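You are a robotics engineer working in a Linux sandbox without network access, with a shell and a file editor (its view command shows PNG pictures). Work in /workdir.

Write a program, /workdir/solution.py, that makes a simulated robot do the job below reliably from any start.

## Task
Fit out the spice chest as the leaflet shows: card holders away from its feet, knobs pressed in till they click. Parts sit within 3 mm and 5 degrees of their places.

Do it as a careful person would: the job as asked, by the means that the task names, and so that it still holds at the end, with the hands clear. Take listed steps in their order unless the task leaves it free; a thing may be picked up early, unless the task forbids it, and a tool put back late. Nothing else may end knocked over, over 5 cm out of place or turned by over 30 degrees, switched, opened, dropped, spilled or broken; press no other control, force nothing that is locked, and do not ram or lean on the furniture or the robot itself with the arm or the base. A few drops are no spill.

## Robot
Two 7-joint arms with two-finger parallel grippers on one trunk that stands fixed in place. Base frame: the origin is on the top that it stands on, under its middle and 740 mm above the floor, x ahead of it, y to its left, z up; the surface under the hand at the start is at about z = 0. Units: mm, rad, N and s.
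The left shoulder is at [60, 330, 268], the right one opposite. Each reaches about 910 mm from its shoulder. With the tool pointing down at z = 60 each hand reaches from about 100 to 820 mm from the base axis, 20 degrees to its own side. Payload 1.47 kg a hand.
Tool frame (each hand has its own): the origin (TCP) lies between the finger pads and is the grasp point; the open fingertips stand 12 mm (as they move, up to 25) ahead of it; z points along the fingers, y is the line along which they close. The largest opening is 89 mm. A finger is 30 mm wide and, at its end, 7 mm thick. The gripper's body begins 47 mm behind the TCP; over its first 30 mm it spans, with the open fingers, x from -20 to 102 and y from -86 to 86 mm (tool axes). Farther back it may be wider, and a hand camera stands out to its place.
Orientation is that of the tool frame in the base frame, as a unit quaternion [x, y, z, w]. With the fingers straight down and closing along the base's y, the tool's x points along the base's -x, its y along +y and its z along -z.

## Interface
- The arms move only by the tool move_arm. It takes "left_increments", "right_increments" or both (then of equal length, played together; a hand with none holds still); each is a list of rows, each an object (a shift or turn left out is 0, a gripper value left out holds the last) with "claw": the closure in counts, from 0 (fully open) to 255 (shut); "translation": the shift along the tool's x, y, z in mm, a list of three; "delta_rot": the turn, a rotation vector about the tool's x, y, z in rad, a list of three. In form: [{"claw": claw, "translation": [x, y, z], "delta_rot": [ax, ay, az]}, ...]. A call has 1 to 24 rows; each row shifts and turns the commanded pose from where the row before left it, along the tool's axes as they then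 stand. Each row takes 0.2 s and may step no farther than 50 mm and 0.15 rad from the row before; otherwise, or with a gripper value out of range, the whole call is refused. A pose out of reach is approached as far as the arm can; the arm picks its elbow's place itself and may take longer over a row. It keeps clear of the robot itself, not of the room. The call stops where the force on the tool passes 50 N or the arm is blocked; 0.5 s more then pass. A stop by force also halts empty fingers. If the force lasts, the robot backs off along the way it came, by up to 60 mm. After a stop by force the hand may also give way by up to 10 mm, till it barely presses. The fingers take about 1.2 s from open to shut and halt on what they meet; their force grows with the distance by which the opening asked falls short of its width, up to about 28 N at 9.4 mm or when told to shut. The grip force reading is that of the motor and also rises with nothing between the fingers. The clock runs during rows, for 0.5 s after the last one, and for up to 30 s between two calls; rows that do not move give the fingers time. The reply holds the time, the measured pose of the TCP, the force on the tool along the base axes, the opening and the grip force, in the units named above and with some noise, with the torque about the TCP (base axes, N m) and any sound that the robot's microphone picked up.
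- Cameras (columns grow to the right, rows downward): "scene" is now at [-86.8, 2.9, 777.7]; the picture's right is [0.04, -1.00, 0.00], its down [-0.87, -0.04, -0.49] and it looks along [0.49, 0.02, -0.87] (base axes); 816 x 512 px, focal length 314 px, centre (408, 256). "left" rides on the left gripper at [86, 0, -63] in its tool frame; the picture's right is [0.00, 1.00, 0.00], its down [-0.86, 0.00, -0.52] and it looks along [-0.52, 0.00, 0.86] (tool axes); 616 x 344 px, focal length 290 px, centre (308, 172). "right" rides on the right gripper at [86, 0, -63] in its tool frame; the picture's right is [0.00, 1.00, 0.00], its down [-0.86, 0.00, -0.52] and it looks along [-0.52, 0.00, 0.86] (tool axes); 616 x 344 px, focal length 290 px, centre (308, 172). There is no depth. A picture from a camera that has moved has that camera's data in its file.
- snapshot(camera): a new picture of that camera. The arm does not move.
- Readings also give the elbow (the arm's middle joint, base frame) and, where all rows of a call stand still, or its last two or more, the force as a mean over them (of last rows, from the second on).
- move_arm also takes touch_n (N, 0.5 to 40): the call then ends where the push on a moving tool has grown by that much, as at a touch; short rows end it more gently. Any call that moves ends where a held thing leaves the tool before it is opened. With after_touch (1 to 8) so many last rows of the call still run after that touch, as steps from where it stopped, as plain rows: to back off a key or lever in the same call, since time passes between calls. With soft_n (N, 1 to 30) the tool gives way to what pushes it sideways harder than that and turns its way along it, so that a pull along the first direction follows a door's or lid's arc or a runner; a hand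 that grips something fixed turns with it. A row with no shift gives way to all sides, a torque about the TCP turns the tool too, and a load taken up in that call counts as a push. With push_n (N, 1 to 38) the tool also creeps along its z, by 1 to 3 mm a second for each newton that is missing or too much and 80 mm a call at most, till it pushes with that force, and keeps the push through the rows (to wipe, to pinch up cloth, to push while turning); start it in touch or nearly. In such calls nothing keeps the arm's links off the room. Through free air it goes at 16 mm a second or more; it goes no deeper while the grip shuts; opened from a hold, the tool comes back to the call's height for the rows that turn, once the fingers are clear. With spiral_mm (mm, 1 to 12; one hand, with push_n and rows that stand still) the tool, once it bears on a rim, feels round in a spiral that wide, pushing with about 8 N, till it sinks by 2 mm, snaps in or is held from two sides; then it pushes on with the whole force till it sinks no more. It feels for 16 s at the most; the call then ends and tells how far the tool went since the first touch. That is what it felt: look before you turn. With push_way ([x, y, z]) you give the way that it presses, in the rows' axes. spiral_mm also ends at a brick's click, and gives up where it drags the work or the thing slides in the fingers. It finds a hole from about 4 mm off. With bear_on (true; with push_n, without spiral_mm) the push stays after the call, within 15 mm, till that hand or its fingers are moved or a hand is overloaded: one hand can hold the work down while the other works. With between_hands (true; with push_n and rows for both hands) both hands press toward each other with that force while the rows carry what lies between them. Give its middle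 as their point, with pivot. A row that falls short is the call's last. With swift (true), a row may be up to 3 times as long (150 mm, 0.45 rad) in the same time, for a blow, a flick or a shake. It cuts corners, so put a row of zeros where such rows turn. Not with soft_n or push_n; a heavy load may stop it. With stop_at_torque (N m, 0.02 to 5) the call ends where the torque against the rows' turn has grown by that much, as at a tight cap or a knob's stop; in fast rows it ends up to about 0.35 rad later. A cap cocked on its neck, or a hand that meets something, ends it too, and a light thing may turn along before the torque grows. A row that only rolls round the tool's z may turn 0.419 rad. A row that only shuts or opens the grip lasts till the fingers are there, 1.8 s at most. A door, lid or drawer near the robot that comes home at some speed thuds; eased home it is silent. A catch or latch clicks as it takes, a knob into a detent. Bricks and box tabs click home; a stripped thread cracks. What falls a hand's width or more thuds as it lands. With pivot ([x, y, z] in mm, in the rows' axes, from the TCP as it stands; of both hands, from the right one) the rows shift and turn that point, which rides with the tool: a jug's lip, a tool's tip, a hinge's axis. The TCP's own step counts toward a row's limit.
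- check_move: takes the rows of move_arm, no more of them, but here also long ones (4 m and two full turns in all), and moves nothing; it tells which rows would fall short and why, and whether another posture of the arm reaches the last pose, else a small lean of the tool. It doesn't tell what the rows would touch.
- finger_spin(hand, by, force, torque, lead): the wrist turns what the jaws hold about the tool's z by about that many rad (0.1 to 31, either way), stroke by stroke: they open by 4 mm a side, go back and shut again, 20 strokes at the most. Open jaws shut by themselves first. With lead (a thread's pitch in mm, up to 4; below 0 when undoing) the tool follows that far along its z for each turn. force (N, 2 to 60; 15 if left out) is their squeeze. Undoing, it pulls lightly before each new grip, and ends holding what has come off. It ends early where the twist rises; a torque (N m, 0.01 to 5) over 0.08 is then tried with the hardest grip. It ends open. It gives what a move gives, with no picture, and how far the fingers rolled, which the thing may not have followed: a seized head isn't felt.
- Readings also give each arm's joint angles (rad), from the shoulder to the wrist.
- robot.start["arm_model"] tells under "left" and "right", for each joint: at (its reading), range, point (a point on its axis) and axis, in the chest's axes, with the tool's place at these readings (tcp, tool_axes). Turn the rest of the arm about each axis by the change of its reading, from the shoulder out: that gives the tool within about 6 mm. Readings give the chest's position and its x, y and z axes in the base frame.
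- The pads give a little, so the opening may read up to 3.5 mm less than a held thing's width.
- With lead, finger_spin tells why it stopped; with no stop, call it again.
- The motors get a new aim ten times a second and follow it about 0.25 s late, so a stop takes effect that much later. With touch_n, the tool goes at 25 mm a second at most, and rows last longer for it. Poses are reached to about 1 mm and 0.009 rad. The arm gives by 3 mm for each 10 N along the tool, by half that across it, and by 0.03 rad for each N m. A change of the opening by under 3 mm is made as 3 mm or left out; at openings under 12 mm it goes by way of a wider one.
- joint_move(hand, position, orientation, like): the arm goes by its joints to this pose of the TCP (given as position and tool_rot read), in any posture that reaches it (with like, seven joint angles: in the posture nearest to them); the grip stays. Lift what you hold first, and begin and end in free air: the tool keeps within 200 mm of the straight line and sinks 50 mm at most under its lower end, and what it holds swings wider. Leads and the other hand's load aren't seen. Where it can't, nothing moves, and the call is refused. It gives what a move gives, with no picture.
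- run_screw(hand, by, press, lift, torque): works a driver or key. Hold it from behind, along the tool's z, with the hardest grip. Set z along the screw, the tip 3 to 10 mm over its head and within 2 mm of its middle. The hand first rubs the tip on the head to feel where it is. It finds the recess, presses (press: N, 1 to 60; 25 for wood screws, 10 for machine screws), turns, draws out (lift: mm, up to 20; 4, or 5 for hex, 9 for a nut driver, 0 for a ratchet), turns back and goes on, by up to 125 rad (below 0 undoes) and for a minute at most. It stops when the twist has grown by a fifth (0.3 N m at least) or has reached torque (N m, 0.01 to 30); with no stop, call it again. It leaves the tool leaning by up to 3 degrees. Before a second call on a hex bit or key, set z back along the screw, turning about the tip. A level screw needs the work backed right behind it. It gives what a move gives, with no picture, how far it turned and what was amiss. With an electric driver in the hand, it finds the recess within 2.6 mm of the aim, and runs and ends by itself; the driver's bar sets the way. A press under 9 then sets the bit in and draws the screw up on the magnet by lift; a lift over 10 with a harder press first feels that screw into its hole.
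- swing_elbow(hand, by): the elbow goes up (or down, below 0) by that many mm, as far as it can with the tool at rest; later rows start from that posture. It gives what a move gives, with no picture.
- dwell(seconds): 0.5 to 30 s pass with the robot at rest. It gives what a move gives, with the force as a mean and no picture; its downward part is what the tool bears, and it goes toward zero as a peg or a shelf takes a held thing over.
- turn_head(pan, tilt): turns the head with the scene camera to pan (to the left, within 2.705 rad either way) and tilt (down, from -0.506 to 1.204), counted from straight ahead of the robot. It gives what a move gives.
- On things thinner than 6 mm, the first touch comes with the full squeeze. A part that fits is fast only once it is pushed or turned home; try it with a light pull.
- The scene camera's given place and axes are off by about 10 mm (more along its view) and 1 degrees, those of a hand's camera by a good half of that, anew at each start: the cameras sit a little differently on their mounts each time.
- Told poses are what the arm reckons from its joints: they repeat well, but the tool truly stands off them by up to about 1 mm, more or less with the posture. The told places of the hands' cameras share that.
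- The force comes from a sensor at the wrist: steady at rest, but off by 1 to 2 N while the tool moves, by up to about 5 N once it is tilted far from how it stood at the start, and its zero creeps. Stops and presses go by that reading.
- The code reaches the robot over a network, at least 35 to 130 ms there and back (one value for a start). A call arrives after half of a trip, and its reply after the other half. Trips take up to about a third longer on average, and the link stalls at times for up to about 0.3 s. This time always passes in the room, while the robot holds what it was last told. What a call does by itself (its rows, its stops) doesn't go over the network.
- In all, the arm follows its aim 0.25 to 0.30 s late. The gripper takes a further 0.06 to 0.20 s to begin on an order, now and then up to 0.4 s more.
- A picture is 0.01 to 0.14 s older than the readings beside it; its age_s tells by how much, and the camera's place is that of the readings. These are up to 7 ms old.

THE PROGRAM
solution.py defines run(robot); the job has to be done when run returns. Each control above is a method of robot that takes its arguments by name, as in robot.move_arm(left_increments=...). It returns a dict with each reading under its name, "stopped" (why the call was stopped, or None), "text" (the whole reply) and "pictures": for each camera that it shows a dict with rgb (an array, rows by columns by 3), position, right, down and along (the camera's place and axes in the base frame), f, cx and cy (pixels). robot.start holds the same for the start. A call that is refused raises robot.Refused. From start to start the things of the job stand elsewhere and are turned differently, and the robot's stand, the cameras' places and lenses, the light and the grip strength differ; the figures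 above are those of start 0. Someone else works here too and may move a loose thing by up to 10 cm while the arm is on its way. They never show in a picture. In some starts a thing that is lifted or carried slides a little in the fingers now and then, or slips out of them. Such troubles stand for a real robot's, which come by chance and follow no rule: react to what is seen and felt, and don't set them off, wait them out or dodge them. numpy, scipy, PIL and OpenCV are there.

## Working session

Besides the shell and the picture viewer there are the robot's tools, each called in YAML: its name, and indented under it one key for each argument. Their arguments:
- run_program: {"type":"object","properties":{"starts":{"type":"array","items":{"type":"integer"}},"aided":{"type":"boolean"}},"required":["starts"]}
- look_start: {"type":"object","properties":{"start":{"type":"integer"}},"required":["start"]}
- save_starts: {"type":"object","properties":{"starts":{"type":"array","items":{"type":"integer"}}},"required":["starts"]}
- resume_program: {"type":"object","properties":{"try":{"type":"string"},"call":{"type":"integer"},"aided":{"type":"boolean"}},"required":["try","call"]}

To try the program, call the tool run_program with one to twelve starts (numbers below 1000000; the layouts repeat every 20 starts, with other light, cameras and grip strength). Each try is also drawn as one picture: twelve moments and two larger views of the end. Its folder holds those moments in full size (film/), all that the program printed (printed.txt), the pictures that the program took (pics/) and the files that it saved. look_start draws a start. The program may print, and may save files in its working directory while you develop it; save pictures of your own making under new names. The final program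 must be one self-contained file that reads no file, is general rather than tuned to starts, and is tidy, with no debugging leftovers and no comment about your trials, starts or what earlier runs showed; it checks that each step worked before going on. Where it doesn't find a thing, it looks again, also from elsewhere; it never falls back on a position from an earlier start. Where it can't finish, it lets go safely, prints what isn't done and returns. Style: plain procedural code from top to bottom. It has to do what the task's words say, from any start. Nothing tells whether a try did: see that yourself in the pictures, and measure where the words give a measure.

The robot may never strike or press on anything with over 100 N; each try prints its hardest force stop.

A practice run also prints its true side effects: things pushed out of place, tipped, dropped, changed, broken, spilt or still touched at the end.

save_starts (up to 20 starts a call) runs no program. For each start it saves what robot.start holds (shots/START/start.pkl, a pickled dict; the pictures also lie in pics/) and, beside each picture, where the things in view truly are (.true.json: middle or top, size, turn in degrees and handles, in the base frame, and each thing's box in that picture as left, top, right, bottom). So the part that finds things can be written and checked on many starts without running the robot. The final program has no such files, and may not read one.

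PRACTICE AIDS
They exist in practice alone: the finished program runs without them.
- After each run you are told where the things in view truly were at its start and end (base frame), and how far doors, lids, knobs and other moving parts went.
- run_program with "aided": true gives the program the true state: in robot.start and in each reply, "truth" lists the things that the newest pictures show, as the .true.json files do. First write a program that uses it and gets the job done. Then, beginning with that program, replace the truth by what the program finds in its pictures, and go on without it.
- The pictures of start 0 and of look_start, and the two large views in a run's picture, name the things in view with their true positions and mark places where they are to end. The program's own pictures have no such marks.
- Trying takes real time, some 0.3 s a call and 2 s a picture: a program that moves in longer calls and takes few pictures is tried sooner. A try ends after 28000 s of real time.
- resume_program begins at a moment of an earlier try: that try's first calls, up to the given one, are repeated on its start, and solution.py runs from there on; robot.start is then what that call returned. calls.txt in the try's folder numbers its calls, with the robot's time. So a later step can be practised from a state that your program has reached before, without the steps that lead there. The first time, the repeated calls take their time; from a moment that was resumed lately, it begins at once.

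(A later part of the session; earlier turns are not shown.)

View /workdir/pics/ends051.png

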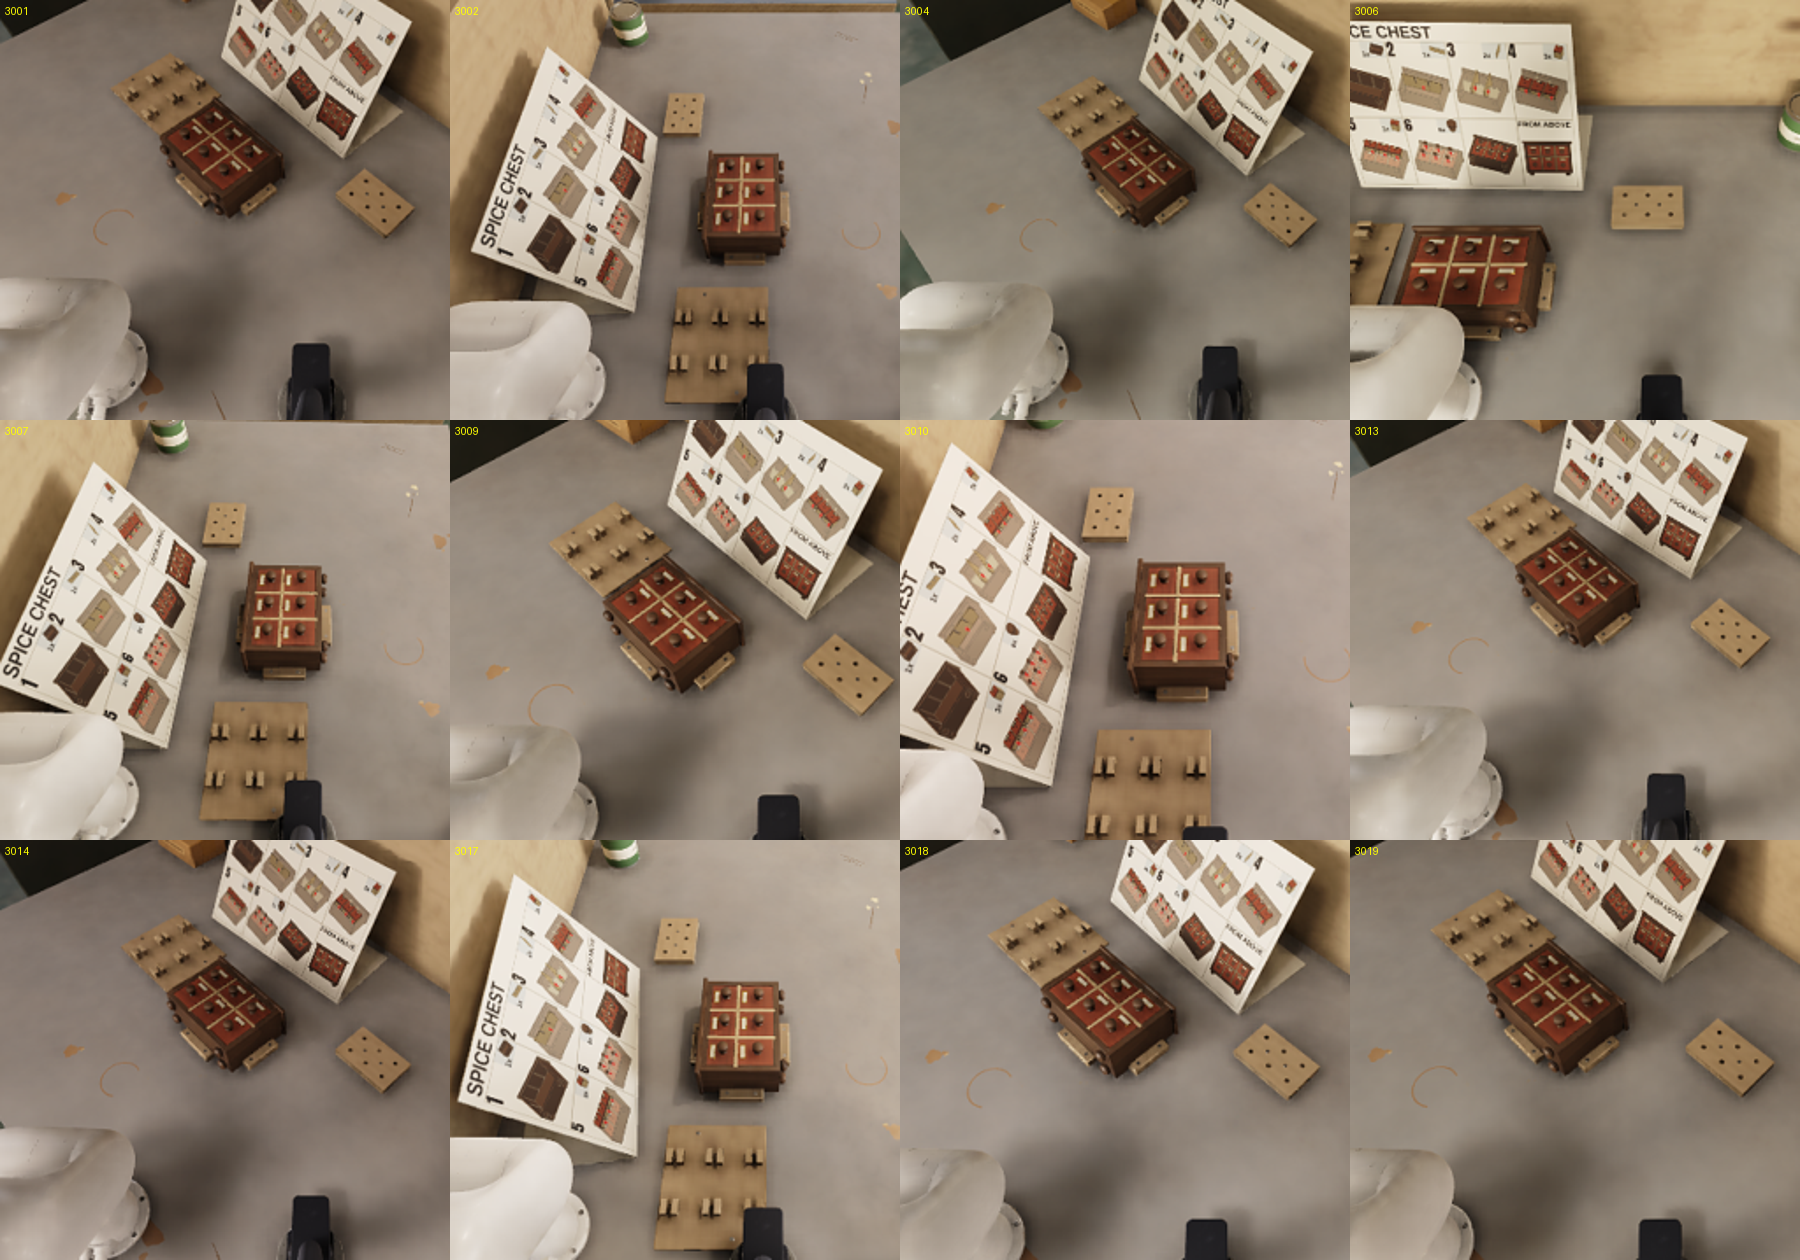

